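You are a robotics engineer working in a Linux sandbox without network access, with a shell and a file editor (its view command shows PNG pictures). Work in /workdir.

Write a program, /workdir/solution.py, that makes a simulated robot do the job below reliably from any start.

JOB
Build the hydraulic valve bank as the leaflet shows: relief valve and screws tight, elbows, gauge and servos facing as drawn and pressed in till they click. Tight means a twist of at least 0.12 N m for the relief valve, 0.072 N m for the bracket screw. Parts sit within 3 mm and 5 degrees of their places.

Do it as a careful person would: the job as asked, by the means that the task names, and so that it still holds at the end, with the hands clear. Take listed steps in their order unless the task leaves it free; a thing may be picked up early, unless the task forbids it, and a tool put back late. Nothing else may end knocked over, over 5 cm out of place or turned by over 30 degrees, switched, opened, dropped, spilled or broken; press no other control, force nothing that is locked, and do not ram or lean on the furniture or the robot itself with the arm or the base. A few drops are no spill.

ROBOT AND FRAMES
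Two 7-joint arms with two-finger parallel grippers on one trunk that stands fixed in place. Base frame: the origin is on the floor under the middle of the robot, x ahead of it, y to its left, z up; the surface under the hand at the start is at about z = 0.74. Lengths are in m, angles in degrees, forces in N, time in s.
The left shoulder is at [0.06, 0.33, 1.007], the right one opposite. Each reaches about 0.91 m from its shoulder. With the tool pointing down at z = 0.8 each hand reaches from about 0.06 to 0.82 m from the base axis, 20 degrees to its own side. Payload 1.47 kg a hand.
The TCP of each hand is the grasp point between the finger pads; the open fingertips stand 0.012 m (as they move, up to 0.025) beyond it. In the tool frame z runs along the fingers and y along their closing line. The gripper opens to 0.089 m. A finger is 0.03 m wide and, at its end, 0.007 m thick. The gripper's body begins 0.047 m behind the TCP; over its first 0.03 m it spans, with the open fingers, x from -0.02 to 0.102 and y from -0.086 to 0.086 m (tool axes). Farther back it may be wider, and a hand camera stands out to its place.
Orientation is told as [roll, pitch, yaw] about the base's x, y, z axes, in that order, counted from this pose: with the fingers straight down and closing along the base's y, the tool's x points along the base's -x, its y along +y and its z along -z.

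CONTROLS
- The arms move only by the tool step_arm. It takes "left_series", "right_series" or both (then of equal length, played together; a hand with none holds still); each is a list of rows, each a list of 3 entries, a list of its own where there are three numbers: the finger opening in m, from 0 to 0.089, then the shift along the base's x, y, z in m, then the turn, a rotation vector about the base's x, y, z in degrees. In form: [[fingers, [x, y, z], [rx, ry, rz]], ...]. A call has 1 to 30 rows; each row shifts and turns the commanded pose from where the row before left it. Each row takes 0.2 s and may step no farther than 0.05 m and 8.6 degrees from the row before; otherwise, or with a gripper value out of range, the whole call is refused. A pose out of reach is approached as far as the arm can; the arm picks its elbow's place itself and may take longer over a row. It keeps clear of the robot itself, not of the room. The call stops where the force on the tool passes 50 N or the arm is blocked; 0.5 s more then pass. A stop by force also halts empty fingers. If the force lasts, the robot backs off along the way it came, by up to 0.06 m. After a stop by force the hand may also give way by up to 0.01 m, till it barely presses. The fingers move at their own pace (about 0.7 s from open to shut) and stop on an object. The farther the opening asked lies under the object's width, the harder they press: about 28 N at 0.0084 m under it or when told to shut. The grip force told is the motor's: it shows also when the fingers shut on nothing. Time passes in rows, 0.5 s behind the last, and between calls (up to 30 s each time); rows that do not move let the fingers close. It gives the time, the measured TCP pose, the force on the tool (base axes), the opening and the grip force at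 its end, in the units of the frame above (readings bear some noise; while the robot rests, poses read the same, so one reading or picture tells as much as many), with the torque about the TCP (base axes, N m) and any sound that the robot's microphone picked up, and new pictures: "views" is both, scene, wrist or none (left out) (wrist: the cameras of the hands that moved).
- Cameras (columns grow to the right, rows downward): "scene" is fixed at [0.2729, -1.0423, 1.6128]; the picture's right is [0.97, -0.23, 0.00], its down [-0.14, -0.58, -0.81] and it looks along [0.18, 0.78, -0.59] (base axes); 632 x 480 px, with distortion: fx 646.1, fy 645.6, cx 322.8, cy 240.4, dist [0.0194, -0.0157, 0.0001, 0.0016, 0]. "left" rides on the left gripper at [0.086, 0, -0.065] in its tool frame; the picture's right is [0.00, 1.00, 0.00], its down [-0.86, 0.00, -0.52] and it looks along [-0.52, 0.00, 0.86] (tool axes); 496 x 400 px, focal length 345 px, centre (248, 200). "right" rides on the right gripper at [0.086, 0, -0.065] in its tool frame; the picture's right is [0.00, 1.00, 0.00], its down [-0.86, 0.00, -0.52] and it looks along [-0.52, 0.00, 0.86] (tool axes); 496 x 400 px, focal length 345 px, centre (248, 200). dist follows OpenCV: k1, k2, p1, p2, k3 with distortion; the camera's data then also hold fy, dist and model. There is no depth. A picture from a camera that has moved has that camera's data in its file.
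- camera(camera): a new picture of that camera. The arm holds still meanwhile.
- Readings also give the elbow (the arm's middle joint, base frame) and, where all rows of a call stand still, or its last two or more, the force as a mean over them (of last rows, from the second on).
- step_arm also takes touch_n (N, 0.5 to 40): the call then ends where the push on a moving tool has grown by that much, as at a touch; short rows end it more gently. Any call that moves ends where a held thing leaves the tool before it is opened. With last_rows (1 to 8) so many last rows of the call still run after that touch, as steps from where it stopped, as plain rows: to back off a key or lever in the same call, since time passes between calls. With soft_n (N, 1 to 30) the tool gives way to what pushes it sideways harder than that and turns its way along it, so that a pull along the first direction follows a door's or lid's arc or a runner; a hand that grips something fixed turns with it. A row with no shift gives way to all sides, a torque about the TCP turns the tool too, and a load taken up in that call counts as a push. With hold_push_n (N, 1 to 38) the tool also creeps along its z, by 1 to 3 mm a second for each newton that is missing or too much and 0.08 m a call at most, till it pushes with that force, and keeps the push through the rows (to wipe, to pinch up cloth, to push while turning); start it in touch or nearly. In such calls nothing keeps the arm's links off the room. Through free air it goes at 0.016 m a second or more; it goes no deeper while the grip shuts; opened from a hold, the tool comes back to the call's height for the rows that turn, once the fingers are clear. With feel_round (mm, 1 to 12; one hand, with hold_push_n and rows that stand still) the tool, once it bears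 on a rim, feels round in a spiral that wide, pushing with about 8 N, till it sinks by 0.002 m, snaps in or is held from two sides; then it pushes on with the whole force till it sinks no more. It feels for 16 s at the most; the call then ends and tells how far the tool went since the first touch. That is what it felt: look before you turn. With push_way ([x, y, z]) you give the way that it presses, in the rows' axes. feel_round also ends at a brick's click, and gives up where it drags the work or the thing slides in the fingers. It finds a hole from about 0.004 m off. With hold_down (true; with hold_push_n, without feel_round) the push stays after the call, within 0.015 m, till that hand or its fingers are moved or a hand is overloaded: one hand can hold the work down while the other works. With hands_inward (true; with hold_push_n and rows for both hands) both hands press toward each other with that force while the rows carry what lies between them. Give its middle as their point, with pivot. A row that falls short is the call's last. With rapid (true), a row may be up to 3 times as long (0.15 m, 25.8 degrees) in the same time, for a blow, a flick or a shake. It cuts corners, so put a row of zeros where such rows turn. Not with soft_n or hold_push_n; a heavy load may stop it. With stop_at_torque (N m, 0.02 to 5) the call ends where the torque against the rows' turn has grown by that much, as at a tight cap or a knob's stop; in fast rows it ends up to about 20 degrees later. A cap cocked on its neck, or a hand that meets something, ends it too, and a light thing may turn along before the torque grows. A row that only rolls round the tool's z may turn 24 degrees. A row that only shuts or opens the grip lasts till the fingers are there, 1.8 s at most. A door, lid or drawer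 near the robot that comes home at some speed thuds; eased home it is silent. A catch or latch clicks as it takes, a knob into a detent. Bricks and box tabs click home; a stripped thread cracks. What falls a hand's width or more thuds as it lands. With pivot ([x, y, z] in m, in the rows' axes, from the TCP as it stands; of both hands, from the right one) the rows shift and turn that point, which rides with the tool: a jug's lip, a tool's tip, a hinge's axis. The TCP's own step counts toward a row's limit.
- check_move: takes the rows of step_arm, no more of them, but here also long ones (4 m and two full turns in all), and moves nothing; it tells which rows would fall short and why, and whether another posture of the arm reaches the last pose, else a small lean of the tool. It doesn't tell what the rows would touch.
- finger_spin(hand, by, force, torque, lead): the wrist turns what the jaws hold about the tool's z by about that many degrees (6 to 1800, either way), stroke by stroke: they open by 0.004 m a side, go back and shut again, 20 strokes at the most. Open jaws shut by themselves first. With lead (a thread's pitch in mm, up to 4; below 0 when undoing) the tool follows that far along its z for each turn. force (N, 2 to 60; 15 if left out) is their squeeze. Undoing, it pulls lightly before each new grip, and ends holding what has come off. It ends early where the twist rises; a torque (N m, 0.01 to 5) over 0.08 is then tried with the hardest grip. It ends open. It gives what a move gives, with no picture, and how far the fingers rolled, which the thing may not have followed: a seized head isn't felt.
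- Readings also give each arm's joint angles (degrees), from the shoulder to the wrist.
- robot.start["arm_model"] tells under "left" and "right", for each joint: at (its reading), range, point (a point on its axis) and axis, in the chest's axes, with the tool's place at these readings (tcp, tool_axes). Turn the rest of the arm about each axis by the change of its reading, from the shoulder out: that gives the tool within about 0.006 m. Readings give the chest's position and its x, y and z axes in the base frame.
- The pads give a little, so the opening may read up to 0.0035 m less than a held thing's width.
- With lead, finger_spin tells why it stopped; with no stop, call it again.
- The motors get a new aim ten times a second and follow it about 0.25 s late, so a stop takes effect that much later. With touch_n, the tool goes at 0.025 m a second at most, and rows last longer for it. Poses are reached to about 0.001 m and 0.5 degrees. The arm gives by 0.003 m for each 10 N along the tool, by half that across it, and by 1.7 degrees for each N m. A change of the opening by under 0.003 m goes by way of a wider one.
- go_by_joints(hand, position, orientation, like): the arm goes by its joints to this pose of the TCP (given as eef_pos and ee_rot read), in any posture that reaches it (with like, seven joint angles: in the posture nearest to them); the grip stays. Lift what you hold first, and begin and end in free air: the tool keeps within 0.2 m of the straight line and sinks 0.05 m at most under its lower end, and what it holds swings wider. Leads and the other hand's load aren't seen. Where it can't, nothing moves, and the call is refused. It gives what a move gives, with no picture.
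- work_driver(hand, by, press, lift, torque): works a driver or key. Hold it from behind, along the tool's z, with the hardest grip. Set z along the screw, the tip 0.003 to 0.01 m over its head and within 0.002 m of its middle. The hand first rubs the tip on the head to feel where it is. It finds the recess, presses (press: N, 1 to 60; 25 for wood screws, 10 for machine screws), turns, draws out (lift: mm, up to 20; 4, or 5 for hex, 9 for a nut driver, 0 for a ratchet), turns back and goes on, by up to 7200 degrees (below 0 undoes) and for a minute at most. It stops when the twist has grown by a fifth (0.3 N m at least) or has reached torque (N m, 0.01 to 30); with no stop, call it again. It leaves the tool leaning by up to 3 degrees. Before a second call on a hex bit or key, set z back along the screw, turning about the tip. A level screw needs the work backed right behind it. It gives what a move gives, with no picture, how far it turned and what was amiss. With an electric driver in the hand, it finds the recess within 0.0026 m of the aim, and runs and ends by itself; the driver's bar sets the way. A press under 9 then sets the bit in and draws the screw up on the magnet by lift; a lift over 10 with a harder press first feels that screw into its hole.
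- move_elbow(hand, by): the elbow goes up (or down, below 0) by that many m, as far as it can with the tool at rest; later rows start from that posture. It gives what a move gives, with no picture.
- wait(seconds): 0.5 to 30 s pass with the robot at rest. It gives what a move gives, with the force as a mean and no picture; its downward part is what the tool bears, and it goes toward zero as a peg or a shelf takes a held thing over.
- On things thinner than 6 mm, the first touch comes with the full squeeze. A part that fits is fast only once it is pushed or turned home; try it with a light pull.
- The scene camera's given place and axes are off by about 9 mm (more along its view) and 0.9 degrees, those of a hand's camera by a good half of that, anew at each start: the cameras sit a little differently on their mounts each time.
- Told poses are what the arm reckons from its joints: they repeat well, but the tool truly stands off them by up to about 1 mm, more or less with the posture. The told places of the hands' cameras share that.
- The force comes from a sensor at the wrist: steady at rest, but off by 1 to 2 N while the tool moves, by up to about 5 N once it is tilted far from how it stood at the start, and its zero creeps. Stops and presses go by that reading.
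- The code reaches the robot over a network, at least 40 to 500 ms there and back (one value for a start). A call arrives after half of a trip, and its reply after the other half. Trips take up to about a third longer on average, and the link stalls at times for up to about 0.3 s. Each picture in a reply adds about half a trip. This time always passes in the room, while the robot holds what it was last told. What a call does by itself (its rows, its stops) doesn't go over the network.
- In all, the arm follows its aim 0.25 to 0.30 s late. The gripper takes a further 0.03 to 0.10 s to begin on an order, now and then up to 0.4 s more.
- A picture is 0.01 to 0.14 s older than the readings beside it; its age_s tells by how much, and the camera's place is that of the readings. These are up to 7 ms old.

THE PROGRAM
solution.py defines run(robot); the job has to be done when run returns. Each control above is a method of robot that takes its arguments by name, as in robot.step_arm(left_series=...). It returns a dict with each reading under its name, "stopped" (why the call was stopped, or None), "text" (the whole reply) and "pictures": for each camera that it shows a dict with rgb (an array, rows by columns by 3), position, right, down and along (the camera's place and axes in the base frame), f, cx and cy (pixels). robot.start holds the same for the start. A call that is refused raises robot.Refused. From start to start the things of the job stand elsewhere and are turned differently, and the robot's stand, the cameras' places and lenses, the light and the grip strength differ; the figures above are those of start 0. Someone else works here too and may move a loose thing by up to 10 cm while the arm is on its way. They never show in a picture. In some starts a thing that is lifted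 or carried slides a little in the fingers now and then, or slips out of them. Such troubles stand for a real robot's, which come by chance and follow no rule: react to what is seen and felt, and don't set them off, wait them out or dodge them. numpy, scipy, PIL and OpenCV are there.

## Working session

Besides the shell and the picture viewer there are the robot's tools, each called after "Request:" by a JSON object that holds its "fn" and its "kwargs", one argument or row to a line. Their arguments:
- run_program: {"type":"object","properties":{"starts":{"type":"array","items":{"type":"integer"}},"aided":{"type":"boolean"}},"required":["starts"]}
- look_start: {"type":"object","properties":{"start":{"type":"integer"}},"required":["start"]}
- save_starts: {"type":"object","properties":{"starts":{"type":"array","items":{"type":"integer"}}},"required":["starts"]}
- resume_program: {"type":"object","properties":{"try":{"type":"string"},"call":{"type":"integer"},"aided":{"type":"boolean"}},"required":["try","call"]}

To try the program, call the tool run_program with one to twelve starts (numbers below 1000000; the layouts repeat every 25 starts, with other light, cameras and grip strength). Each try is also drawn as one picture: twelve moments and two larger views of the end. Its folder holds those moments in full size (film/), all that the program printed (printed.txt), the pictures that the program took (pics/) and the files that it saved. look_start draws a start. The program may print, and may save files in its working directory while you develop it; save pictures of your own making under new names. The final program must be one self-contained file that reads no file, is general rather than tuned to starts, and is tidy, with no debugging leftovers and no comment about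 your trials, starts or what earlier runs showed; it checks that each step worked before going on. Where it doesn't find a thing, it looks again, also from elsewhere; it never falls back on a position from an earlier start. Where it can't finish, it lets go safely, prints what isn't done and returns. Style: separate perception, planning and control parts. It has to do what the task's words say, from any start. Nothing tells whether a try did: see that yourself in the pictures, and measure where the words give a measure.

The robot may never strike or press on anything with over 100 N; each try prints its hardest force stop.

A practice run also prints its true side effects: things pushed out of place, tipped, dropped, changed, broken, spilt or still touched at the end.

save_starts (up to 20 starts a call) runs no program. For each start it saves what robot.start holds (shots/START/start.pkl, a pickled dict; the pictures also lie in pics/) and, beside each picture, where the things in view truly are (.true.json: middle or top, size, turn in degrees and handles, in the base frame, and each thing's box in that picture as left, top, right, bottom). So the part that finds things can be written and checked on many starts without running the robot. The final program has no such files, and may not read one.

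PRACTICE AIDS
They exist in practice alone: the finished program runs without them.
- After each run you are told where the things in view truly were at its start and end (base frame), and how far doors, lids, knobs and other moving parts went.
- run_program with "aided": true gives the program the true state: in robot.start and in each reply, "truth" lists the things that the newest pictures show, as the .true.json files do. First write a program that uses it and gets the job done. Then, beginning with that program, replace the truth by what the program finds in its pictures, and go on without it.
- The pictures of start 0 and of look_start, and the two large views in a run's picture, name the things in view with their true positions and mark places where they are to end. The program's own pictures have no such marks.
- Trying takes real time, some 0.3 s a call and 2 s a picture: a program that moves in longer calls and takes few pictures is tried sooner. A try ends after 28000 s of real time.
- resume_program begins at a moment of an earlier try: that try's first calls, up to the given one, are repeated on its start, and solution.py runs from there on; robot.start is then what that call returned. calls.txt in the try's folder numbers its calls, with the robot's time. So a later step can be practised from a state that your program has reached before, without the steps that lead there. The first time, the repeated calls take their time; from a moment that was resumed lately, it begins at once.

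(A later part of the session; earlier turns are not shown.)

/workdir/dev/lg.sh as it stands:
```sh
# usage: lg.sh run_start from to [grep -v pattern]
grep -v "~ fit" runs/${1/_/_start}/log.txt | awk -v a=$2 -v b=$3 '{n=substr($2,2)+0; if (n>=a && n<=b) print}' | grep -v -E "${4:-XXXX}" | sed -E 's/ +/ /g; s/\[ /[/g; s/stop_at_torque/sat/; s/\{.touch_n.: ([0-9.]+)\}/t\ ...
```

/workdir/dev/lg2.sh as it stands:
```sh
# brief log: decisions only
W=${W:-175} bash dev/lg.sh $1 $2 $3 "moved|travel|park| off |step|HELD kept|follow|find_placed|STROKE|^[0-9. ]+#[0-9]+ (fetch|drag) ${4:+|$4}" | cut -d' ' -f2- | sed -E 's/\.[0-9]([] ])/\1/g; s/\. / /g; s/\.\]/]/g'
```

```bash
cd /workdir && cat src/e_planning.py
```

```text
# ======================================================================================
# Planning
# ======================================================================================

class Mishap(Exception):
    """A step did not work, and has to be tried anew."""


@dataclass(eq=False)
class Fitting:
    """How a kind of part is held and fitted. Lengths are in mm, heights count from its seat."""
    grips: tuple        # each: the middle between the pads, the closing axis, the width
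    depth: float        # it begins to enter at this height,
    let_go: tuple       # and may be let go between these two
    last_grip: tuple = ()  # for pressing or tightening: axis, width, height of the fingertips
    swivels: bool = True   # it goes in facing any way
    twists: tuple = ()     # N m to tighten with: at first, and at last

    @property
    def clicks(self):
        return bool(self.last_grip) and not self.twists

    @property
    def turns(self):
        return np.arange(-180, 180, 15) if self.swivels else np.zeros(1)


ELBOW_FITTING = Fitting((((0, -4.55, 11.7), Y, 20.9), ((0, -4.55, 14), Y, 20.9), ((0, 0, 12), X, 11.8)), 10, (0, 5),
                        (X, 11.8, 11))
FITTINGS = {
    RELIEF: Fitting((((0, 0, 14.5), Y, 22.4),), 8, (3.3, 4.8), (Y, 22.4, 8.5), twists=(0.16, 0.13)),
    SPOOL: Fitting((((0, 0, 6), Y, 14.6),), 16, (0, 10)),
    COUPLING: Fitting((((0, 0, 9), Y, 14.8), ((0, 0, 12), Y, 14.8)), 5.7, (0, 2)),
    GAUGE: Fitting((((0, 0, 13), Y, 27.6),), 9, (4.5, 4.5), (Y, 27.6, 12)),
    RED_ELBOW: ELBOW_FITTING,
    BLUE_ELBOW: ELBOW_FITTING,
    PLATE: Fitting((((0, 0, 2), Y, 47.2), ((0, -0.4, 2), X, 55.2)), 4.5, (0, 0), swivels=False),
    SCREW: Fitting((((0, 0, 2), Y, 9),), 12, (5, 8), (Y, 9, 3), twists=(0.085, 0.045)),
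    SERVO: Fitting((((0, 0, 12.5), Y, 29.4), ((0, 0, 16), Y, 29.4), ((0, 0, 14), X, 14.7)), 8.2, (0, 3),
                   (Y, 29.4, 2.6), swivels=False)}
PLAY = 7 * MM
DRAG = 35 * MM
STEEPEST = 67
# Where a part may sit on the pads: across the finger, and how far behind its tip.
PAD_PLACES = ((0, 7), (0, 5), (0, 3.5), (8, 6), (-8, 6), (11, 4.5), (-11, 4.5), (-12.5, 4), (-13, 3), (-13.2, 2))


@dataclass(eq=False)
class Hold:
    """A way to hold a part: the tool's pose in the part's frame, and the width between the pads."""
    tool: np.ndarray
    width: float
    cost: float = 0.0
    rough: bool = False


def hold_at(middle, axis, width, slant, across, behind):
    """The hold that comes at a part `slant` degrees off its top."""
    forward = turn(axis, slant) @ -Z
    rotation = np.transpose([np.cross(axis, forward), axis, forward])
    place = np.multiply(middle, MM) - rotation @ [across * MM, 0, finger_reach(width * MM) - behind * MM]
    return Hold(pose(rotation, place), width * MM, 8 / min(FINGER_HALF_WIDTH - abs(across), behind) + abs(across) / 15)


@functools.cache
def skin_of(kind):
    return kind.shape.skin(max(1.5 * MM, kind.shape.radius / 40))


@functools.cache
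def holds_for(kind):
    """All the holds in which nothing but the pads meets a part."""
    holds, margin = [], max(0.5 * MM, kind.shape.radius / 50)
    slants = [0] + [s * a for a in (10, 20, 25, 30, 40, 50, 65, 90, 115, 130, 150) for s in (-1, 1)] + [180]
    for middle, axis, width in FITTINGS[kind].grips:
        hand = Shape(finger_solids(width * MM + 4 * margin) + HAND_BODY.solids[:1])
        for side, slant, place in itertools.product((1,) if kind.round else (1, -1), slants, PAD_PLACES):
            hold = hold_at(middle, side * axis, width, slant, *place)
            points = apply(inverse(hold.tool), skin_of(kind))
            if hand.depth_inside(points[abs(points[:, 1]) > hold.width / 2 + 1.5 * margin]).max(initial=-1) < -margin:
                holds.append(hold)
    return holds


def rough_holds(thing):
    """Holds at any heading, on whatever stands out of a part as it lies. They only serve to get it out of a tight spot."""
    holds, points = [], apply(thing.pose, skin_of(thing.kind)) - thing.middle
    for yaw, tilt in itertools.product(range(0, 360, 15), (0, -20, 20)):
        rotation = turn(Z, yaw) @ turn(Y, tilt) @ TOOL_DOWN
        x, y, z = (points @ rotation).T
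        for across, depth in itertools.product(np.array([0, -8, 8, -13, 13]) * MM, np.array([5, 7, 9, 12, 16]) * MM):
            covered = (abs(x - across) < 14 * MM) & (z < z.min() + depth - MM)
            if covered.sum() > 8:
                low, high = y[covered].min(), y[covered].max()
                one, other = (np.c_[x, z][covered & (abs(y - face) < 0.7 * MM)] for face in (low, high))
                skew, width = norm(one[:, None] - other).min() / (high - low + MM), np.ceil((high - low) / (2 * MM)) * 2 * MM
                if skew < 0.4 and 4 * MM < width < 0.07:
                    place = thing.middle + rotation @ [across, (low + high) / 2, z.min() + depth - finger_reach(width)]
                    cost = 10 * skew + 20 * MM / depth + (abs(across) + abs(one[:, 0].mean() + other[:, 0].mean())) / (8 * MM)
                    holds.append(Hold(inverse(thing.pose) @ pose(rotation, place), width, cost, rough=True))
    return holds


def fingertip_contacts():
    """Poses of the tool, upright and leaning, in which its shut fingertips bear on the origin from along z."""
    contacts = [(X, 0, x, y) for x in (0, -8, 8, -12, 12) for y in (0, -4, 4)]
    for tilt in (-35, -20, 20, 35):
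        contacts += [(X, tilt, x, 7 * np.sign(tilt)) for x in (0, -10, 10)] + [(Y, tilt, -FINGER_HALF_WIDTH * np.sign(tilt), 0)]
    contacts += [(Y, tilt, -FINGER_HALF_WIDTH * np.sign(tilt), 0) for tilt in (-50, 50)] + [(X, tilt, 0, 7 * np.sign(tilt)) for tilt in (-50, 50)]
    return np.array([pose(turn(axis, tilt)) @ pose(position=(-x * MM, -y * MM, -finger_reach(0))) for axis, tilt, x, y in contacts])


@functools.cache
def hand_points(width):
    """Points on the fingers as they open from a width, and points on the rest of the hand."""
    solids = finger_solids(width + PLAY)
    fingers = np.vstack([Shape(solids[0:2] + solids[4:6]).skin(4 * MM), Shape(finger_solids(width)[::4]).skin(4 * MM)])
    return fingers, np.vstack([Shape(solids[2:4] + solids[6:8]).skin(10 * MM), HAND_BODY.skin(12 * MM)])


def turned_about(kind, where):
    """The poses in which a part takes up the same room."""
    if not kind.round:
        return where[None]
    level = heading(where[2, :3]) if abs(where[2, 2]) < 0.98 else 0
    return where @ pose(turn(Z, level + np.arange(0, 360, 15)))


def rests_for(thing, rough):
    """The directions in a part that may point up when it is put down. From a rough hold it goes down as it lay."""
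    rests = [thing.pose[2, :3]] if rough else [(1, 0, 0) if up[0] and thing.kind.round else up for up in thing.kind.rests[:3]]
    return rests + [(1, 0, -0.5), (0, 1, -0.5)] * bool(thing.pose[2, 2] < -0.7)  # let go like this, it tips onto its side


class Chain:
    """Kinematics of one arm. Joint angles are in degrees, one posture to a row."""

    STIFFNESS = np.array([0, 0, 1.0, 0, 0.15, 0, 0])

    def __init__(self, start, side):
        model = start["arm_model"][side]
        chest = pose(np.transpose(start["chest axes"]), start["chest position"])
        self.at = np.array(model["at"])
        self.low, self.high = np.transpose(model["range"]) + np.array([[5, 5, 5, 33, 5, 5, 8], [-5] * 6 + [-8]])
        self.points = apply(chest, model["point"])
        self.axes = np.array(model["axis"]) @ chest[:3, :3].T
        self.tool = chest @ pose(np.transpose(model["tool_axes"]), model["tcp"])
        self.shoulder = self.points[1]

    def forward(self, joints):
        """The tool's poses, and a point on each joint and its axis."""
        link = np.tile(np.eye(4), (len(joints), 1, 1))
        points, axes = [], []
        for i, (point, axis) in enumerate(zip(self.points, self.axes)):
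            points.append(apply(link, point))
            axes.append(link[:, :3, :3] @ axis)
            rotation = turn(axis, joints[:, i] - self.at[i])
            link = link @ pose(rotation, point - rotation @ point)
        return link @ self.tool, np.stack(points, 1), np.stack(axes, 1)

    def forearm(self, joints):
        """Middles of balls that cover the arm from the elbow to the wrist."""
        _, points, axes = self.forward(joints)
        along = points[:, 3, None] + np.linspace(0, 1, 8)[:, None] * (points[:, 5] - points[:, 3])[:, None]
        return np.concatenate([along, points[:, 5, None] + [[-0.035], [0.035]] * axes[:, 5, None]], 1)

    def strain(self, joints):
        """How far postures are from an easy one: elbow up, wrist straight, no joint near its end."""
        room = np.minimum(joints - self.low, self.high - joints)
        crowding = 1.5 * np.clip(1 - room / 28, 0, 1) ** 2 + 6 * np.clip(1 - room / 10, 0, 1)
        return (self.STIFFNESS * np.radians(joints) ** 2 + crowding).sum(-1)

    def follow(self, goals, joints, rounds=16, spin=False):
        """Postures near `joints` that reach the goals, and which of them do. With `spin` the last joint may wrap round."""
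        joints = np.array(joints, float)
        for i in range(rounds + 1):
            tool, points, axes = self.forward(joints)
            twist = rotvec(goals[..., :3, :3] @ np.swapaxes(tool[:, :3, :3], 1, 2))
            error = np.hstack([goals[..., :3, 3] - tool[:, :3, 3], 0.2 * twist])
            if i == rounds:
                return joints, (norm(error) < MM) & (abs(joints[:, 6]) <= self.high[6])
            motion = np.concatenate([np.cross(axes, tool[:, None, :3, 3] - points), 0.2 * axes], 2)
            jacobian = np.swapaxes(motion, 1, 2)
            inverse_jacobian = motion @ np.linalg.inv(jacobian @ motion + 1e-4 * np.eye(6))
            crowding = np.clip(1 - (joints - self.low) / 25, 0, 1) - np.clip(1 - (self.high - joints) / 25, 0, 1)
            ease = (crowding - self.STIFFNESS * np.radians(joints)) * 0.3 * (spin and i < rounds - 5)
            step = ease + (inverse_jacobian @ (error[..., None] - jacobian @ ease[..., None]))[..., 0]
            joints += np.degrees(step * np.minimum(1, 0.6 / np.maximum(abs(step[:, :6]).max(1, keepdims=True), 1e-9)))
            joints[:, :6] = np.clip(joints[:, :6], self.low[:6], self.high[:6])
            joints[:, 6] = wrap(joints[:, 6]) if spin else joints[:, 6]

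    def postures(self, goals):
        """Several postures for each goal, and their strain; it is endless for those that fall short."""
        wrists = ((0, 60), (0, -30), (80, 60), (-80, 60), (150, 40), (-150, 40))
        seeds = np.tile([[0.0, 20, 0, 90, roll, bend, 0] for roll, bend in wrists], (len(goals), 1))
        goals = goals.repeat(len(wrists), 0)
        seeds[:, 0] = heading(apply(goals, -0.25 * Z) - self.shoulder)
        tool, _, axes = self.forward(seeds)
        off = np.swapaxes(tool[:, :3, :3], 1, 2) @ goals[:, :3, :3]
        roll = np.arctan2(off[:, 1, 0] - off[:, 0, 1], off[:, 0, 0] + off[:, 1, 1])
        seeds[:, 6] = np.degrees(roll) * np.sign((axes[:, 6] * tool[:, :3, 2]).sum(1))
        joints, reached = self.follow(goals, seeds, 20, spin=True)
        return joints.reshape(-1, len(wrists), 7), np.where(reached, self.strain(joints), np.inf).reshape(-1, len(wrists))


class Obstacles:
    """The heights over the bench, widened by several margins."""

    MARGINS = (1, 3, 6, 9, 14)
    TIGHTNESS = np.array([np.inf, 2.5, 0.7, 0])
    LINK_RADIUS = 48

    def __init__(self, heights):
        cv2.circle(heights, np.int32(plan_cells(np.zeros(3), MM)).tolist(), 140, 0.46 / STEP, -1)
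        self.for_links = cv2.dilate(heights, np.ones((2 * self.LINK_RADIUS - 9,) * 2))[..., None]
        layers = []
        for step in np.diff((0,) + self.MARGINS):
            layers.append(cv2.dilate(layers[-1] if layers else heights, cv2.getStructuringElement(cv2.MORPH_ELLIPSE, (2 * step + 1,) * 2)))
        layers = np.dstack(layers)
        self.for_fingers, self.for_body = layers[..., :3], layers[..., 2:]

    @staticmethod
    def clearances(layers, points):
        """How far points are over each layer."""
        return points[..., 2:] - TABLE - lookup(layers, plan_cells(points, MM)) * np.float32(STEP)

    def room(self, layers, points, above):
        """How many of the margins each set of points keeps."""
        return (self.clearances(layers, points).min(-2) > above).sum(-1)

    def tightness(self, tools, width, above=0.0):
        """What it costs to have the hand at these poses; it is endless where the hand doesn't fit."""
        fingers, body = map(np.float32, hand_points(width))
        rooms = np.zeros(len(tools), int)
        tips = box((-15.7, 15.7), (-width / 2 / MM - 9, width / 2 / MM + 9), (0, finger_reach(width) / MM), DARK).corners
        hopeful = np.flatnonzero(apply(tools, tips)[..., 2].min(1) > TABLE)
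        for batch in np.array_split(hopeful, 1 + len(hopeful) // 50):
            rooms[batch] = self.room(self.for_fingers, apply(np.float32(tools[batch]), fingers), 0.8 * MM + above)
            batch = batch[rooms[batch] > 0]
            rooms[batch] = np.minimum(rooms[batch], self.room(self.for_body, apply(np.float32(tools[batch]), body), 4 * MM + above))
        return self.TIGHTNESS[rooms]

    def clear_of(self, balls):
        return self.room(self.for_links, balls, self.LINK_RADIUS * MM) > 0

    def in_sight(self, eyes, point):
        """Which eyes have a point in plain view."""
        line = point + np.linspace(0.25, 1, 30)[:, None] * (eyes - point)[:, None]
        return self.room(self.for_fingers, line, 0) > 0


@dataclass(eq=False)
class Stance:
    """A pose of the tool, and a posture of one arm that reaches it."""
    side: str
    tool: np.ndarray
    joints: np.ndarray


def camera_at(eye, bearing, pitch):
    """The tool's pose with its camera at `eye`, looking `pitch` degrees off straight down toward a bearing."""
    rotation = turn(Z, bearing + 180) @ turn(Y, CAMERA_PITCH + pitch) @ TOOL_DOWN
    return pose(rotation, eye - rotation @ CAMERA_PLACE)


def survey_poses(chain, again=0):
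    """Poses from which one hand's camera sees its half of the bench; each time `again` they are a little different."""
    own = np.sign(chain.shoulder[1])
    shift = turn(Z, 135 * again) @ X * 0.04 * bool(again)
    spots = [(0.48, 0.35, 1.12, 0), (0.48, 0.08, 1.12, 0), (0.70, 0.08, 1.12, 0), (0.70, 0.35, 1.12, 0), (0.70, 0.62, 1.12, 0),
             (0.52, 0.16, 1.28, 25), (0.50, 0.52, 1.28, 25), (0.22, 0.73, 1.12, 0), (0.40, 0.62, 1.15, 0)]
    eyes = np.array(spots)[:, :3] * [1, own, 1] + shift
    return camera_at(eyes, heading(eyes - chain.shoulder), np.array(spots)[:, 3])


class Planner:
    """Chooses hands, holds and ways for the bench as it stands, without the thing that is being moved.

    The more `setbacks` there have been, the more chance has a say, so that a step that failed is tried in another way.
    """

    def __init__(self, bench, chains, moved=None, setbacks=0):
        self.bench, self.chains, self.setbacks = bench, chains, setbacks
        self.whims = dict(zip(chains, np.random.default_rng(setbacks).normal(size=(len(chains), 3, 3))))
< truncated lines 286-324 >
... have in its seat."""
        fitting = FITTINGS[seat.kind]
        (low, high), askew = fitting.let_go, fitting.clicks * fitting.turns[:, None]
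        places = self.bench.seat_pose(seat) @ pose(turn(Z, fitting.turns))
        costs, rises = self.costs(places, holds, sides, np.linspace(low, high, 1 + int((high - low) / 1.3)) * MM)
        costs = {side: costs[side] + np.where(askew, 5 + abs(askew) / 90, 0) for side in sides}
        return costs, np.where(askew, high * MM, rises)  # a part that faces the wrong way must not click yet

    def open_room(self):
        """How far the bench is bare round each cell of the plan."""
        bare = self.obstacles.for_fingers[::2, ::2, 0] < MM / STEP
        return cv2.distanceTransform(np.uint8(bare) & filled(self.bench.outline), cv2.DIST_L2, 5) * PLAN_CELL

    def free_places(self, poses, kind, near):
        """Spot by spot, the handiest first, those of a part's resting poses for which there is room."""
        room, plenty = self.open_room(), max(0.06, kind.shape.radius + 0.01)
        worth = np.where(room > 0.03, np.minimum(room, plenty) * 8 - norm(PLAN - near[:2]) - 1.5 * np.clip(PLAN[..., 0] - 0.6, 0, 1), -9)
        for _ in range(12):
            spot = PLAN[np.unravel_index(worth.argmax(), worth.shape)]
            worth[norm(PLAN - spot) < 0.09] = -9
            places = shifted(poses, np.r_[spot, 0])
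            fits = lookup(room, plan_cells(apply(places, skin_of(kind)[::5]))).min(1) > 6 * MM
            if fits.any():
                yield places[fits]

    def halfway(self, thing, seat, holds, taking, rests):
        """Where to put a part down, with one of `rests` up, so that it can be fitted from there: the cost, hand, hold and pose.

        `taking` tells for each hand what it costs to have the part in each of `holds`.
        """
        kind, later = thing.kind, holds_for(thing.kind)
        fitting = {side: costs.min(0) + [hold.cost for hold in later] for side, costs in self.seat_costs(seat, later, self.chains)[0].items()}
        fittable, easiest = np.isfinite(np.min(list(fitting.values()), 0)), np.min(list(taking.values()), 0)
        takable = np.isfinite(easiest) & (easiest <= np.sort(easiest)[:10 if holds[0].rough else 120].max())
        best, good = (np.inf,), 0
        for places in self.free_places(resting(kind, rests, 30, kind.floors[-1]), kind, (thing.middle + self.bench.block.middle) / 2):
            turns = np.array([turned_about(kind, where) for where in places])
            shape = turns.shape[:2] + (-1,)
            puts, drops = self.costs(turns.reshape(-1, 4, 4), holds, taking, np.array([0, 1.5, 3, 6, 12]) * MM, takable)
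            takes = self.costs(turns.reshape(-1, 4, 4), later, self.chains, wanted=fittable)[0]
            onward = np.min([(takes[side] + fitting[side]).reshape(shape).min((1, 2)) for side in takes], 0)
            onward = np.minimum(onward, 40 + 30 * np.clip(-places[:, 2, 2], 0, 1))
            for side in taking:
                costs = (puts[side] + taking[side] + drops / (2 * MM)).reshape(shape) + onward[:, None, None]
                place, variant, hold = least = np.unravel_index(costs.argmin(), costs.shape)
                where = shifted(turns[place, variant], drops.reshape(shape)[least] * Z)
                best = min(best, (costs.min(), side, hold, where), key=lambda choice: choice[0])
            good += best[0] < 40 or holds[0].rough
            if good == 3:
                break
        return best

    def grasp(self, thing, seat, handy, rough=False):
        """How to pick a part up: the stance and the hold, or None. The hand that is `handy` is preferred."""
        places = thing.pose[None] if rough else turned_about(thing.kind, thing.pose)
        holds = rough_holds(thing) if rough else holds_for(thing.kind)
        taking = self.costs(places, holds, self.chains)[0] if holds else {}
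        for side in taking:
            taking[side] += [hold.cost + 0.5 * (side != handy) for hold in holds]
            taking[side] += 3 * (thing.kind is GAUGE) * abs(places[:, None, :3, 0] @ thing.pose[:3, 0])
        least = {side: costs.min(0) for side, costs in taking.items()}
        if np.isinf(list(least.values())).all():
            return None
        choices = [(np.inf,)]
        if not rough:
            for side, costs in self.seat_costs(seat, holds, self.chains)[0].items():
                totals = least[side] + costs.min(0)
                choices.append((totals.min(), side, totals.argmin()))
        if min(choices)[0] > 13 + min(self.setbacks, 6):
            choices.append(self.halfway(thing, seat, holds, least, rests_for(thing, rough))[:3])
        if np.isinf(min(choices)[0]):
            return None
        _, side, hold = min(choices)
        tool = places[taking[side][:, hold].argmin()] @ holds[hold].tool
        with contextlib.suppress(Mishap):
            return self.stance(side, tool), replace(holds[hold], tool=inverse(thing.pose) @ tool)
        return None

    def dragging(self, thing):
        """How to draw a lying part into the open under the shut fingertips: the stance on its top and the shift, or None."""
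        points = apply(thing.pose, skin_of(thing.kind))
        shifts = turn(Z, np.arange(0, 360, 15)) @ X * DRAG
        ways = np.linspace(0 * shifts, shifts, 8, axis=1)
        clashes = (self.obstacles.clearances(self.obstacles.for_fingers, points + ways[:, :, None])[..., 0] < -6 * MM).mean(2)
        room = lookup(self.open_room(), plan_cells(thing.middle + shifts)) * (clashes.max(1) <= clashes[:, 0] + 0.01)
        if (thing.pose[2, 2] > 0.9 and thing.kind is not PLATE) or room.max() < 15 * MM:
            return None
        far = np.min([norm((thing.middle + shifts - chain.shoulder)[:, :2]) for chain in self.chains.values()], 0)
        worth = np.where(room < 15 * MM, -1, room - 3 * np.clip(far - 0.7, 0, None))
        way, tops = ways[worth.argmax()], points[points[:, 2] > points[:, 2].max() - MM]
        top = tops[tops @ way[-1] >= np.median(tops @ way[-1])].mean(0)
        tools = pose(turn(Z, np.arange(0, 360, 15)) @ TOOL_DOWN, top)[:, None] @ fingertip_contacts()
        tools, choices = tools.reshape(-1, 4, 4), []
        costs = np.max([self.obstacles.tightness(shifted(tools, shift), 0) for shift in way[::2]], 0) + norm(tools[:, :2, 3] - top[:2]) / 0.01
        tools, costs = tools[np.isfinite(costs)], costs[np.isfinite(costs)]
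        for side in self.chains if len(tools) else ():
            totals = costs + self.reach(side, tools)[0] + self.reach(side, shifted(tools, way[-1]))[0]
            choices.append((totals.min(), side, totals.argmin()))
        cost, side, best = min(choices, default=(np.inf, None, None))
        return (self.stance(side, tools[best]), way[-1]) if np.isfinite(cost) else None

    def seating(self, side, seat, hold):
        """For a held part, its turn in the seat and the height at which to let it go; None if it can't get there."""
        costs, rises = self.seat_costs(seat, [hold], [side])
        best = costs[side].argmin()
        return (FITTINGS[seat.kind].turns[best], rises[best, 0]) if np.isfinite(costs[side].min()) and not hold.rough else None

    def laying(self, side, thing, seat, hold):
        """The pose on the bench for a held part: one that it rests in, or else one from which it tips into such a pose."""
        up, rests = thing.pose[2, :3], rests_for(thing, hold.rough)
        for rests in (rests, up + 1.5 * unit(np.array(rests, float)), [up]):
            best = self.halfway(thing, seat, [hold], {side: np.zeros(1)}, rests)
            if np.isfinite(best[0]):
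                return best[3]
        raise Mishap(f"there is no room to put the {thing.kind.name} down")

    def squaring(self, thing):
        """The turn that sets a servo square in its rack. Standing crosswise it is wedged, and would take the rack along."""
        racks = cv2.connectedComponents(np.uint8(self.bench.furniture > 0))[1]
        near = racks[(norm(PLAN - thing.middle[:2]) < 0.025) & (racks > 0)]
        if thing.kind is not SERVO or thing.pose[2, 2] < 0.97 or not len(near):
            return 0
        corners = cv2.boxPoints(cv2.minAreaRect(np.float32(PLAN[racks == np.bincount(near).argmax()] / MM)))
        return wrap(4 * (heading(corners[1] - corners[0]) - heading(thing.pose[:3, 0]))) / 4

    def last_grip(self, thing, angle, handy):
        """How to work a part from straight above, or None: the stance, the hold, and as much of a turn by `angle` as there is room for."""
        axis, width, tips = FITTINGS[thing.kind].last_grip
        holds = [hold_at((0, 0, tips + 1), side * axis, width, 0, 0, 1) for side in (1, -1)]
        tools = (turned_about(thing.kind, thing.pose)[:, None] @ np.array([hold.tool for hold in holds])).reshape(-1, 4, 4)
        sweep, choices = np.linspace(0, angle, 13), []
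        tightness = np.array([self.obstacles.tightness(tools @ pose(turn(Z, -part)), width * MM, -0.5 * MM) for part in sweep])
        for side, chain in self.chains.items():
            strain, joints = self.reach(side, tools)
            rolls = joints[:, 6] + np.outer(sweep, chain.forward(joints)[2][:, 6, 2])
            free = np.logical_and.accumulate(np.isfinite(tightness) & (abs(rolls) < chain.high[6]))
            costs = np.where(free[1], strain + np.where(free, tightness, 15).mean(0) + 0.5 * (side != handy), np.inf)
            best = costs.argmin()
            choices.append((costs[best], side, Stance(side, tools[best], joints[best]), sweep[free[:, best].sum() - 1]))
        cost, _, stance, room = min(choices)
        return (stance, Hold(inverse(thing.pose) @ stance.tool, width * MM), room) if np.isfinite(cost) else None

    def hover(self, stance, width, offsets):
        """The stance at the first of some offsets (mm back along the fingers, mm up) that is free and within reach."""
        chain = self.chains[stance.side]
        tools = shifted(stance.tool, np.array(offsets) @ [-stance.tool[:3, 2], Z] * MM)
        joints, reached = chain.follow(tools, np.tile(stance.joints, (len(tools), 1)))
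        free = reached & np.isfinite(self.obstacles.tightness(tools, width)) & self.obstacles.clear_of(chain.forearm(joints))
        if not free.any():
            raise Mishap("there is no room over the place")
        return Stance(stance.side, tools[free.argmax()], joints[free.argmax()])

    def viewpoint(self, point, distance, now, earlier=()):
        """A stance from which to see a point, from another side than the earlier views. `now` has each free arm's posture."""
        bearings, pitches = np.meshgrid(np.arange(0, 360, 30), (-CAMERA_PITCH, -15, 0, 25))
        ways = turn(Z, bearings.ravel()) @ turn(Y, -pitches.ravel()) @ -Z
        eyes = np.vstack([point - ways * distance, point - ways * (distance + 0.07)])
        tools = camera_at(eyes, np.tile(bearings.ravel(), 2), np.tile(pitches.ravel(), 2))
        costs = self.obstacles.tightness(tools, 60 * MM, 10 * MM) + 20 * (norm(eyes - point) - distance)
        costs += 8 * ~self.obstacles.in_sight(eyes, point) + angle_between(eyes - point, Z) / 60
        for view in earlier:
            costs += np.clip(40 - angle_between(eyes - point, view.eye - point), 0, 40) / 6
        choices = []
        for order, (side, posture) in enumerate(now.items()):
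            strain, joints = self.reach(side, tools)
            totals = costs + strain + abs(joints - posture).max(1) / 120 + 3 * order
            choices.append((totals.min(), Stance(side, tools[totals.argmin()], joints[totals.argmin()])))
        cost, stance = min(choices, key=lambda choice: choice[0])
        if np.isinf(cost):
            raise Mishap("a place can't be looked at")
        return stance

    def route(self, start, goal, width, load, lowest):
        """The lowest free way from one stance to another, at least `lowest` over the bench: a pose to rise to, and postures to pass.

        `load` has points on the held part, in the tool's frame.
        """
        chain = self.chains[start.side]
        ends, postures = np.array([start.tool, goal.tool]), np.array([start.joints, goal.joints])
        inward = unit((chain.shoulder - ends[:, :3, 3]) * [1, 1, 0])

        def is_clear(joints, margin):
            tools = chain.forward(joints)[0]
            return (self.obstacles.tightness(tools, width, margin).max() < 3 - margin / (3 * MM)
                    and self.obstacles.clear_of(chain.forearm(joints)).all()
                    and self.obstacles.room(self.obstacles.for_body, apply(tools, load), margin).min() > 0)

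        levels = np.array([0, 0.09, 0.12, 0.16, 0.21, 0.27, 0.33, 0.4])
        for level, drawn_in in itertools.product(TABLE + levels[levels >= lowest], (0, 0.4, -0.4)):
            rises = np.clip(level - ends[:, 2, 3], 0, None)[:, None]
            joints, reached = chain.follow(shifted(ends, rises * (Z + drawn_in * inward)), postures)
            path = np.linspace(*joints, 3 + int(abs(joints[1] - joints[0]) @ [0.7, 0.7, 0.5, 0.5, 0.25, 0.25, 0.12]))
            slanting = (rises[:, 0] > 0) & (~reached | bool(drawn_in))
            if is_clear(path, 8 * MM) and all(is_clear(slant[1:], 0) for slant in np.linspace(postures, joints, 8, axis=1)[slanting]):
                return chain.forward(joints)[0][0], self.legs(chain, path)
        raise Mishap("no way is clear for the arm")

    def legs(self, chain, path):
        """Postures on a path between which the tool keeps near the straight line."""
        places = chain.forward(path)[0][:, :3, 3]
        bulge = norm(places - np.linspace(places[0], places[-1], len(path))).max()
        if len(path) < 5 or (bulge < 0.08 and places[:, 2].min() > places[[0, -1], 2].min() - 0.02):
            return [path[-1]]
        return self.legs(chain, path[:len(path) // 2 + 1]) + self.legs(chain, path[len(path) // 2:])


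def leaning_side(servo):
    """A servo that lies on its side goes in with the hand leaning toward one end of the block: +1 or -1."""
    return np.round(servo.pose[2, 0])


def next_seat(bench):
    """The seat to fill next. The servos' are taken from such an end that the hand always leans over an empty one."""
    seats = [seat for seat in SEATS if seat not in bench.fitted]
    if seats[0].kind is not SERVO:
        return seats[0]
    taken = sum(seat.place[0] for seat in bench.fitted if seat.kind is SERVO)
    way = -taken or sum(leaning_side(thing) for thing in bench.loose if thing.kind is SERVO)
    return min(seats, key=lambda seat: way * seat.place[0])


def parts_for(seat, bench):
    """The loose parts that would do for a seat, the best first."""
    way = -np.sign(sum(other.place[0] for other in [seat, *bench.fitted] if other.kind is SERVO))
    return sorted((thing for thing in bench.loose if thing.kind is seat.kind), key=lambda thing: (
        thing.failures, way * leaning_side(thing), norm(thing.middle - bench.seat_pose(seat)[:3, 3])))
```

```bash
cd /workdir && cat dev/show.py | head -40; cat src/d_search.py
```

```text
exec(open('dev/lab.py').read())
ims=[]; cls=True; size=240; cols=6
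for a in sys.argv[1:]:
    if a=='-n': cls=False
    elif a.startswith('-s'): size=int(a[2:]); cols=1440//size
    elif '_' in a: R=Run(a.replace('_','_start'))
    elif a[0]=='v': ims.append(cv2.resize(R.view(int(a[1:]),False).rgb.astype(np.uint8),(size,size)))
    else: ims+=R.show(int(a),cls,size)
montage(ims,cols,'tmp/a.png')

PLAN_CELL = 2 * MM
PLAN = np.moveaxis(np.mgrid[-0.1:1.1:PLAN_CELL, -0.9:0.8:PLAN_CELL], 0, -1)
FLAT = (3, 3, 0.4, 0.5, 0.5, 10)
LEANING = (4, 4, 4, 20, 20, 20)
LEAST_MERIT = 0.42
RACK_HEIGHT = 23 * MM
TALLEST = 0.23
STEP = 0.1 * MM


@dataclass(eq=False)
class Thing:
    kind: Kind
    pose: np.ndarray
    merit: float = 0.0    # how well the pictures bear the pose out, 1 at best,
    support: float = 0.0  # and that weighed by how much of them it explains
    sure: bool = False    # it has been seen from close by
    failures: int = 0

    @property
    def middle(self):
        return apply(self.pose, self.kind.shape.middle)


def shift_between(thing, other):
    """How far a thing's corners are, at most, from where they are in another fit of it."""
    return norm(apply(thing.pose, thing.kind.shape.corners) - apply(other.pose, thing.kind.shape.corners)).max()


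def plan_cells(points, cell=PLAN_CELL):
    """Where points are on the plan of the bench, as pixels of a map."""
    return ((points[..., :2] - PLAN[0, 0] + (PLAN_CELL - cell) / 2) / cell)[..., ::-1]


def on_plan(view, image, height):
    """An image (0 to 1) laid onto the plan at a height over the bench, and where the view reaches."""
    steps = np.array([Y * PLAN_CELL, X * PLAN_CELL, np.r_[PLAN[0, 0], TABLE + height] - view.eye])
    lens = np.array([[view.focal, 0, view.centre[0]], [0, view.focal, view.centre[1]], [0, 0, 1]])
    across, down = ((np.arange(view.size[i]) - view.centre[i]) / view.focal * view.axes[2, i] for i in (0, 1))
    depth = (TABLE + height - view.eye[2]) / np.minimum(across + down[:, None] + view.axes[2, 2], -1e-3)
    reached = (depth > 0) & (depth < view.free)
    layers = np.dstack([image * reached, reached]).astype(np.float32)
    return cv2.warpPerspective(layers, lens @ (steps @ view.axes).T, PLAN.shape[1::-1], flags=cv2.WARP_INVERSE_MAP | cv2.INTER_LINEAR)


def votes(views, image_of, height):
    """For each cell of the plan, the mean of what the views show there at a height, and how many reach it."""
    total = sum(on_plan(view, image_of(view), height) for view in views)
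    return total[..., 0] / np.maximum(total[..., 1], 1), total[..., 1]


def blurred(plan, radius):
    return cv2.GaussianBlur(plan, (0, 0), radius / PLAN_CELL)


def bench_outline(views):
    """The corners of the bench top, as cells of the plan."""
    yellow = votes(views, lambda view: view.shows(BENCH) & view.yellow[view.rows], 0)[0]
    top = cv2.morphologyEx(np.uint8(blurred(yellow, 4 * MM) > 0.55), cv2.MORPH_OPEN, np.ones((9, 9)))
    _, patches, sizes, _ = cv2.connectedComponentsWithStats(top)
    return cv2.convexHull(cv2.findNonZero(np.uint8(patches == 1 + sizes[1:, cv2.CC_STAT_AREA].argmax())))[:, 0]


def filled(outline):
    return cv2.fillConvexPoly(np.zeros(PLAN.shape[:2], np.uint8), cv2.convexHull(np.int32(outline)), 1)


def furniture_heights(views, outline, unknown):
    """How high racks, the leaflet and other things stand over each cell. Small ones count as `unknown` high."""
    def footprint(colours, height):
        taken = votes(views, lambda view: view.shows(colours), height)[0]
        clear = votes(views, lambda view: view.shows(BENCH), height)[0]
        return cv2.morphologyEx(np.uint8(taken > 2.5 * clear + 0.05) & on_bench, cv2.MORPH_OPEN, np.ones((3, 3)))

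    origin = plan_cells(np.zeros(3))
    on_bench = cv2.erode(filled(np.vstack([outline, origin + 4 * (outline - origin)])), np.ones((7, 7)))
    heights = np.float32(RACK_HEIGHT * (footprint([WOOD], 12 * MM) | footprint([WOOD], 20 * MM)))
    foreign = cv2.morphologyEx(footprint(range(BRASS, GREY), 6 * MM), cv2.MORPH_OPEN, np.ones((5, 5)))
    for contour in cv2.findContours(foreign, cv2.RETR_EXTERNAL, cv2.CHAIN_APPROX_SIMPLE)[0]:
        corners = PLAN[tuple(cv2.approxPolyDP(cv2.convexHull(contour), 2, True)[:, 0, ::-1].T)]
        sides = np.roll(corners, -1, 0) - corners
        inward = unit(sides[:, ::-1] * [1, -1])
        front = np.argmax(norm(sides) * (inward * unit(corners)).sum(1))
        if norm(sides[front]) > 0.15:
            behind = filled(plan_cells(np.vstack([corners, corners + 0.3 * inward[front]])))
            heights = np.maximum(heights, behind * np.clip((PLAN - corners[front]) @ inward[front] * 2.2 + 0.015, 0, 0.33))
        else:
            heights = np.maximum(heights, filled(contour[:, 0]) * unknown)
    return np.float32(heights)


def without_fringes(heights, things):
    """The furniture without the specks that are only the blurred edges of small parts."""
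    _, patches, sizes, _ = cv2.connectedComponentsWithStats(np.uint8(heights > 0))
    near = np.any([norm(PLAN - thing.middle[:2]) < thing.kind.shape.radius + 4 * MM for thing in things], 0)
    return heights * ~(near & (sizes[patches, cv2.CC_STAT_AREA] < 33))


def resting(kind, ups, step, floor=0):
    """Poses of a thing that lies with these directions up, its mark over the origin."""
    turns = np.vstack([turn(Z, np.arange(0, 1 if kind.round and not any(up[:2]) else 360, step))
                       @ Rotation.align_vectors([Z], [unit(np.array(up, float))])[0].as_matrix() for up in ups])
    places = -turns @ np.multiply(kind.mark[:3], MM)
    places[:, 2] = TABLE + floor * MM - (turns[:, 2] @ kind.shape.corners.T).min(1)
    return pose(turns, places)


def leans(kind):
    """The directions in a part that may point up while it leans on something."""
    if kind is PLATE:
        return [turn(axis, tilt) @ Z for axis, tilts in ((X, (-25, -12, 12, 25)), (Y, (-18, -9, 9, 18))) for tilt in tilts]
    return [turn(Z, yaw) @ turn(Y, pitch) @ Z for pitch in range(0, 181, 30)
            for yaw in np.linspace(0, 360, 1 if kind.round or pitch % 180 == 0 else 8 if pitch % 120 == 30 else 12, endpoint=False)]


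def best_views(views, point, most=4):
    """The nearest views of a point; all by one camera, where that has two."""
    seeing = sorted((view for view in views if view.sees(point + 12 * MM * np.array([X, -X, Y, -Y])).sum() > 2),
                    key=lambda view: norm(view.eye - point))
    for view in seeing:
        same = [other for other in seeing if other.camera is view.camera]
        if len(same) > 1:
            return same[:most]
    return seeing[:most]


def weigh(kind, where, views, apart=True):
    """A thing at this pose, with its merit in the views. One that lies `apart` has bench round it."""
    shape = kind.shape
    score, area = np.sum([view.match(shape, where, grain=32) for view in views], 0)[:, 0]
    offsets, sharpness = np.hstack([view.edge_offsets(shape, where, 0)[2:] for view in views])
    if not (area and len(offsets)):
        return Thing(kind, where)
    merit = 0.5 + 0.5 * score / (SUREST * (area + 0.03 * len(views) * (shape.radius / MM) ** 2))
    merit *= min(1, 0.25 + 0.5 * np.mean(sharpness * np.exp(-(offsets / 1.5) ** 2)))
    if apart:
        around = np.concatenate([view.surroundings(shape, where) for view in views] + [[BENCH]])
        own = np.isin(around, (DARK, PALE) if kind.colour == GREY else kind.colour)
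        merit *= np.clip(0.5 + np.isin(around, (BENCH, WOOD, MIRROR)).mean(), 0, 1) * max(0, 1 - 2.5 * own.mean())
    return Thing(kind, where, merit, merit * max(score, 0) ** 0.5)


def fit_at(kind, spot, views, floors, hints):
    """The pose that explains the views best, of a thing whose mark is near a spot. `hints` are poses that it may have."""
    def best(poses, at, rises, keep, play):
        across = np.linspace(-1, 1, 7) * np.clip(0.9 * kind.mark[3], 6, 18)
        shifts = np.array(list(itertools.product(across, across, rises))) * MM
        found = search(kind.shape, shifted(poses, at * [1, 1, 0]), views, shifts, keep)
        return max((weigh(kind, refine(kind.shape, where, views, play), views) for where in found), key=support_of)

    step = np.clip(0.35 / kind.shape.radius, 5, 20)
    thing = max((best(np.vstack([resting(kind, [up], step, floor) for floor in floors]), spot, (0,), 1 + 2 // len(kind.rests), FLAT)
                 for up in kind.rests), key=support_of)
    if len(views) < 2 or kind not in PARTS or thing.merit < 0.15 or (kind is SCREW and thing.merit > 0.55):
        return thing
    starts = [thing.pose] + [where for where in hints if norm(where[:3, 3] - spot) < kind.shape.radius]
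    leaning = max((weigh(kind, refine(kind.shape, where, views, LEANING), views) for where in starts), key=support_of)
    if leaning.merit < 0.68:
        poses = resting(kind, leans(kind), np.clip(0.5 / kind.shape.radius, 10, 30), min(floors))
        leaning = max(leaning, best(poses, apply(thing.pose, np.multiply(kind.mark[:3], MM)), (0, 5, 10), 8, LEANING), key=support_of)
    if leaning.support < 1.06 * thing.support:
        return thing
    return weigh(kind, refine(kind.shape, settled(leaning), views, (3, 3, 0.3, 0.5, 0.5, 5), reaches=(4, 0, 0)), views)


def settled(thing):
    """The pose of a thing without the small leans and gaps that come from the fit alone."""
    ups = unit(np.array(thing.kind.rests, float)) @ (thing.pose[:3, :3] @ turn(Z, heading(thing.pose[2, :3]) * thing.kind.round)).T
    up = ups[ups[:, 2].argmax()]
    rotation = Rotation.align_vectors([Z], [up])[0].as_matrix() if angle_between(up, Z) < min(14, 0.4 / thing.kind.shape.radius) else np.eye(3)
    where = pose(rotation, thing.middle - rotation @ thing.middle) @ thing.pose
    gap = apply(where, thing.kind.shape.corners)[:, 2].min() - TABLE
    return shifted(where, -gap * Z * (gap < 2.5 * MM))


def support_of(thing):
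    return thing.support


def find(kind, count, views, area, floors=(), hints=()):
    """Up to so many things of a kind, the surest first. `area` weighs the plan's cells; what is found is painted out."""
    radius, floors, found, fits = kind.mark[3] * MM, floors or kind.floors, [], []
    height = apply(resting(kind, kind.rests[:1], 360, floors[0])[0], np.multiply(kind.mark[:3], MM))[2] - TABLE
    share = votes(views, lambda view: view.chance(kind.colour), height)[0]
    strength = (blurred(share, 0.6 * radius) - 1.5 * blurred(share, radius + 12 * MM) * (kind is not PLATE)) * area
    peaks = (strength == cv2.dilate(strength, np.ones((7, 7)))) & (strength > 0.03)
    for spot in PLAN[peaks][np.argsort(-strength[peaks])][:count + 4]:
        spot = np.r_[spot, TABLE + height]
        near = [view for view in views if view.sees(spot)] if kind is STAND else best_views(views, spot)
        if near and all(norm(spot - other.middle) > 8 * MM for other in fits):
            fits.append(fit_at(kind, spot, near, floors, hints))
            fits[-1].merit *= lookup(area, plan_cells(spot))
    for thing in sorted(fits, key=lambda fit: -fit.merit):
        if thing.merit > LEAST_MERIT and len(found) < count and all(norm(thing.middle - other.middle) > 9 * MM for other in found):
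            found.append(faced(thing, best_views(views, thing.middle)) or thing)
            for view in views:
                view.paint_out(kind.shape, thing.pose)
    return found


def follow(thing, views, play, reach=(6, 6), axes=np.eye(3)):
    """A thing found again near where it was, within `reach` mm along the first two of `axes`."""
    shifts = np.array(list(itertools.product(*np.outer(reach, np.linspace(-MM, MM, 9)), [0]))) @ axes.T
    starts = [thing.pose] + search(thing.kind.shape, [thing.pose], views, shifts, 1)
    fits = [weigh(thing.kind, refine(thing.kind.shape, where, views, play, axes), views, apart=False) for where in starts]
    found = fits[1] if fits[1].merit > fits[0].merit + 0.02 else fits[0]
    if thing.kind.round:
        found.pose[:3, :3] = pointed(thing.pose[:3, :3], found.pose[:3, 2])
    return found


def faced(thing, views):
    """A thing turned about its axis as its small marks show: the gauge's needle, or the servo's shaft and dot."""
    if thing.kind is SERVO and thing.pose[2, 2] > 0.9:
        return read_dot(thing, views)
    if thing.kind is SERVO:
        return replace(thing, pose=max(thing.pose @ pose(turn(Z, [0, 180])), key=lambda where: sum(
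            view.match(SERVO_MARKS, where, grain=50)[0][0] for view in views)))
    return read_dial(thing, views) if thing.kind is GAUGE else thing


def read_dot(servo, views):
    """An upright servo facing as the dot on its top shows, or None where no view has that face."""
    ring = turn(Z, np.arange(0, 360, 30)) @ X
    poses = servo.pose @ pose(turn(Z, [0, 180]))
    spots = apply(poses, (SERVO_DOT + np.vstack([1.5 * ring, 6 * ring])) * MM)
    greys = [sample(view.rgb.mean(2), view.project(spots)[0]) for view in views if view.sees(spots).all()]
    if not greys:
        return None
    inside, around = np.median(np.reshape(greys, (-1, 2, 2, len(ring))), -1).T
    return replace(servo, pose=poses[abs(inside - around).sum(1).argmax()])


def read_dial(gauge, views):
    """The gauge with its pose turned about its axis as the needle shows, or None where no view has the dial."""
    def darkness(points):
        return -sample(grey, view.project(apply(gauge.pose, (points + 19.1 * Z) * MM))[0])

    angles = np.arange(0, 360, 1.0)
    ring = turn(Z, angles) @ X
    seeing = [view for view in views if angle_between(view.eye - gauge.middle, gauge.pose[:3, 2]) < 62
              and view.sees(apply(gauge.pose, (10 * ring + 19.1 * Z) * MM)).all()]
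    if not seeing:
        return None
    view = min(seeing, key=lambda other: norm(other.eye - gauge.middle))
    grey, patch = view.rgb.mean(2), np.mgrid[-4:4:0.05, -4:4:0.05, 0:1].reshape(3, 160, 160).T
    hub = patch.reshape(-1, 3)[cv2.GaussianBlur(darkness(patch), (0, 0), 12).argmax()]
    dark = darkness(hub + ring[:, None] * np.linspace(4, 10, 13)[:, None])
    dark = np.sort(dark - np.median(dark), 1)[:, :11].mean(1)
    weight = np.clip(dark - 0.4 * dark.max(), 0, None) * (abs(wrap(angles - angles[dark.argmax()])) < 15)
    return Thing(GAUGE, gauge.pose @ pose(turn(Z, heading(weight @ ring) - NEEDLE)), gauge.merit, gauge.support)


def find_held(part, view):
    """The pose of a part between the fingers, in the tool's frame: as it was, unless it has plainly slid down or tipped."""
    closing = view.tool[:3, 1]
    side = unit(np.cross(closing, Z))
    axes = np.transpose([side, np.cross(closing, side), closing])
    before = weigh(part.kind, view.tool @ part.pose, [view], apart=False)
    found = follow(before, [view], (0.2, 0.7, 0.25, 0.7, 0.7, 1), (1, 8), axes)
    slid = shift_between(found, before) > 2.5 * MM and found.merit > max(LEAST_MERIT, before.merit + 0.1)
    return inverse(view.tool) @ found.pose if slid else part.pose


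def find_seated(kind, seat_pose, views):
    """A part standing in its seat, at whatever height and turn."""
    def best(heights, rise):
        start, = search(kind.shape, seat_pose @ pose(turn(Z, turns)), views, np.outer(heights, Z * MM), 1)
        fits = [refine(kind.shape, start, views, (0.5, 0.5, rise, 0.3, 0.3, 6), reaches=reaches) for reaches in ((0, 0, 0), (4, 4, 0, 0))]
        return max((weigh(kind, where, views, apart=False) for where in fits), key=lambda fit: fit.merit)

    turns = np.zeros(1) if kind.round else np.arange(0, 360, 180 if kind in (SERVO, PLATE) else 10)
    home, raised = best([0], 0.5), best(np.arange(1.5, 9, 1.5), 2)
    return raised if raised.merit > home.merit + 0.04 else home


class Workbench:
    """What is known of the bench: its furniture, the loose parts, and the block with what is fitted to it."""

    def __init__(self):
        self.outline = self.stand = self.block = None
        self.furniture = np.full(PLAN.shape[:2], TALLEST, np.float32)
        self.loose = []
        self.fitted = []

    def missing(self, kind):
        wanted = sum(seat.kind is kind and seat not in self.fitted for seat in SEATS)
        return wanted - sum(thing.kind is kind for thing in self.loose)

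    def seat_pose(self, seat):
        return pose(pointed(self.block.pose[:3, :3]), apply(self.block.pose, np.multiply(seat.place, MM)))

    def fit(self, seat):
        """Notes that a seat is finished. Its part belongs to the block from now on."""
        self.fitted.append(seat)
        part = [solid.moved(pose(position=np.multiply(seat.place, MM))) for solid in seat.kind.shape.solids]
        self.block.kind = replace(BLOCK, shape=Shape(self.block.kind.shape.solids + part))

    def area(self):
        """How likely each cell is to hold a part."""
        area = np.float32(cv2.dilate(filled(self.outline), np.ones((7, 7))))
        if self.block:
            area *= np.clip(1.9 - 2 * norm(PLAN - self.block.middle[:2]), 0.5, 1)
        return area

    def cleared(self, views, spared=None, greys=DARK):
        """Copies of the views in which the known things hide what is behind them and count for nothing."""
        views = [view.behind(self.stand.kind.shape, self.stand.pose) if self.stand else view for view in views]
        views = [view.copy() for view in views]
        for thing, view in itertools.product([self.block] + self.loose, views):
            if thing and thing is not spared:
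                view.paint_out(thing.kind.shape, thing.pose, greys)
        return views

    def before_block(self, views):
        """The views without what is behind the block or sunk into it."""
        return [view.behind(self.block.kind.shape, shifted(self.block.pose, -MM * Z)) for view in views]

    def survey(self, views):
        """Takes in the whole bench anew."""
        kind = self.block.kind if self.block else BLOCK
        self.outline, self.loose, self.block, self.stand = bench_outline(views), [], None, None
        self.block, = find(kind, 1, self.cleared(views), self.area()) or [None]
        self.stand, = find(STAND, 1, self.cleared(views), self.area()) or [None]
        views = self.cleared(views)
        for kind in PARTS:
            self.loose += find(kind, self.missing(kind), views, self.area()) if self.missing(kind) else []
        for thing in filter(None, self.loose + [self.block]):
            standing = thing.pose[2, 2] > 0.995 and apply(thing.pose, thing.kind.shape.corners)[:, 2].min() < TABLE + 1.5 * MM
            thing.sure = thing is self.block or (thing.kind in (SPOOL, COUPLING, RELIEF) and standing)
        self.furniture = without_fringes(furniture_heights(views, self.outline, 0.06 if self.stand else TALLEST), self.loose)
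        for plate, rest in itertools.product((thing for thing in self.loose if thing.kind is PLATE), PLATE_REST):
            under = (filled(plan_cells(apply(plate.pose, rest.corners))) > 0) & (self.furniture < RACK_HEIGHT + MM)
            self.furniture[under] = np.minimum(self.furniture[under], rest.corners[:, 2].max())

    def search(self, kind, views, hints=()):
        """Looks for the missing parts of a kind on the bench and the racks, or else on top of the block and of its plate."""
        found = find(kind, self.missing(kind), self.cleared(views), self.area(), kind.floors + (BLOCK_TOP,), hints)
        for top in (BLOCK_TOP, BLOCK_TOP + PLATE_TOP)[:1 + any(seat.kind is PLATE for seat in self.fitted)]:
            on_block = np.float32(filled(plan_cells(apply(self.block.pose, 1.15 * self.block.kind.shape.corners))))
            found = found or find(kind, 1, self.cleared(views, greys=DARK + (kind is SERVO)), on_block, (top, top - 10), hints)
        self.loose += found
        return found

    def follow_block(self, views):
        """Finds the block again near where it was, and tells whether it is there."""
        level = pose(turn(Z, heading(self.block.pose[:3, 0])), np.r_[self.block.pose[:2, 3], TABLE + BLOCK_TOP * MM])
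        found = follow(Thing(self.block.kind, level), views, (3, 3, 1.5, 0.7, 0.7, 3), (8, 8))
        self.block.sure = found.merit > (LEAST_MERIT if shift_between(found, self.block) < 3.5 * MM else 0.55)
        if self.block.sure:
            self.block.pose = found.pose
        return self.block.sure

    def find_block(self, views):
        """Looks for the block after it has moved, and tells whether it is found."""
        for found in find(self.block.kind, 1, self.cleared(views, self.block), self.area()):
            self.block.pose, self.block.sure = found.pose, True
        return self.block.sure

    def heights(self, spared=None):
        """How many steps high all is that stands on the bench, on a plan with cells of 1 mm."""
        heights = cv2.resize(np.uint16(self.furniture / STEP), None, fx=2, fy=2, interpolation=cv2.INTER_NEAREST)
        things = [thing for thing in [self.block, self.stand] + self.loose if thing and thing is not spared]
        solids = [apply(thing.pose, solid.corners) for thing in things for solid in thing.kind.shape.solids]
        tops = np.zeros_like(heights)
        for corners in sorted(solids, key=lambda points: points[:, 2].max()):
            top = (corners[:, 2].max() - TABLE) / STEP
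            cv2.fillConvexPoly(tops, cv2.convexHull(np.int32(plan_cells(corners, MM) * 16)), top, shift=4)
        return np.maximum(heights, tops)
```

```bash
cd /workdir && bash dev/lg2.sh 048_75 653 900 | cut -c1-170 | head -80
```

```text
#653 PRINT bracket screw 1: the bracket screw 1 did not go in
#653 lay_down bracket screw 1
#653 = laying [544 130 752] up[0 0 100] [7s]
#658 examine bracket screw m0.00 [544 130 752] yaw-150 up[0 0 100] e[-44 81 -53] tyaw-15 tilt69
#663 = search (bracket screw m0.46 [544 129 752 ] yaw3 up[0 0 100] e[0 0 0 ] tyaw101 tilt0) 
#663 fetch bracket screw m0.46 [544 129 752 ] yaw3 up[0 0 100] e[0 0 0 ] tyaw101 tilt0 bracket screw 1
#663 = grasp (left [544 129 773] tilt0 q[20 27 3 116 -2 38 -18], hold w9 slant0 [-0 -0 21]) [4s]
#674 = squaring 0 
#676 = seating (105, 0.005) 
#676 insert bracket screw 1 105 0.005
#735 PRINT bracket screw 1: the bracket screw 1 did not go in
#735 = seating (90, 0.005) 
#735 insert bracket screw 1 90 0.005
#794 PRINT bracket screw 1: the bracket screw 1 did not go in
#794 lay_down bracket screw 1
#794 = laying [544 128 752] up[0 0 100] [7s]
#799 examine bracket screw m0.00 [544 128 752] yaw165 up[0 0 100] e[-43 73 -62] tyaw93 tilt1
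#805 = search (bracket screw m0.75 [544 127 751] yaw4 up[0 0 100] e[-0 0 -0] tyaw-98 tilt0) 
#805 fetch bracket screw m0.75 [544 127 751] yaw4 up[0 0 100] e[-0 0 -0] tyaw-98 tilt0 bracket screw 1
#805 = grasp (left [544 127 773] tilt0 q[25 27 -3 116 2 37 146], hold w9 slant0 [-0 0 21]) [4s]
#811 = squaring 0 
#813 = seating (90, 0.005) 
#813 insert bracket screw 1 90 0.005
#872 PRINT bracket screw 1: the bracket screw 1 did not go in
#872 = seating (15, 0.005) 
#872 insert bracket screw 1 15 0.005
#899 PRINT Not done: bracket screw 1, bracket screw 2, servo 1, servo 2, servo 3
#899 END real 1835.3577201366425 cpu 246.751086117 MB 363
```

```bash
cd /workdir && python dev/show.py 048_75 -s480 v489 v495 v501 v507 v541 v578
```

```text
(no output)
```

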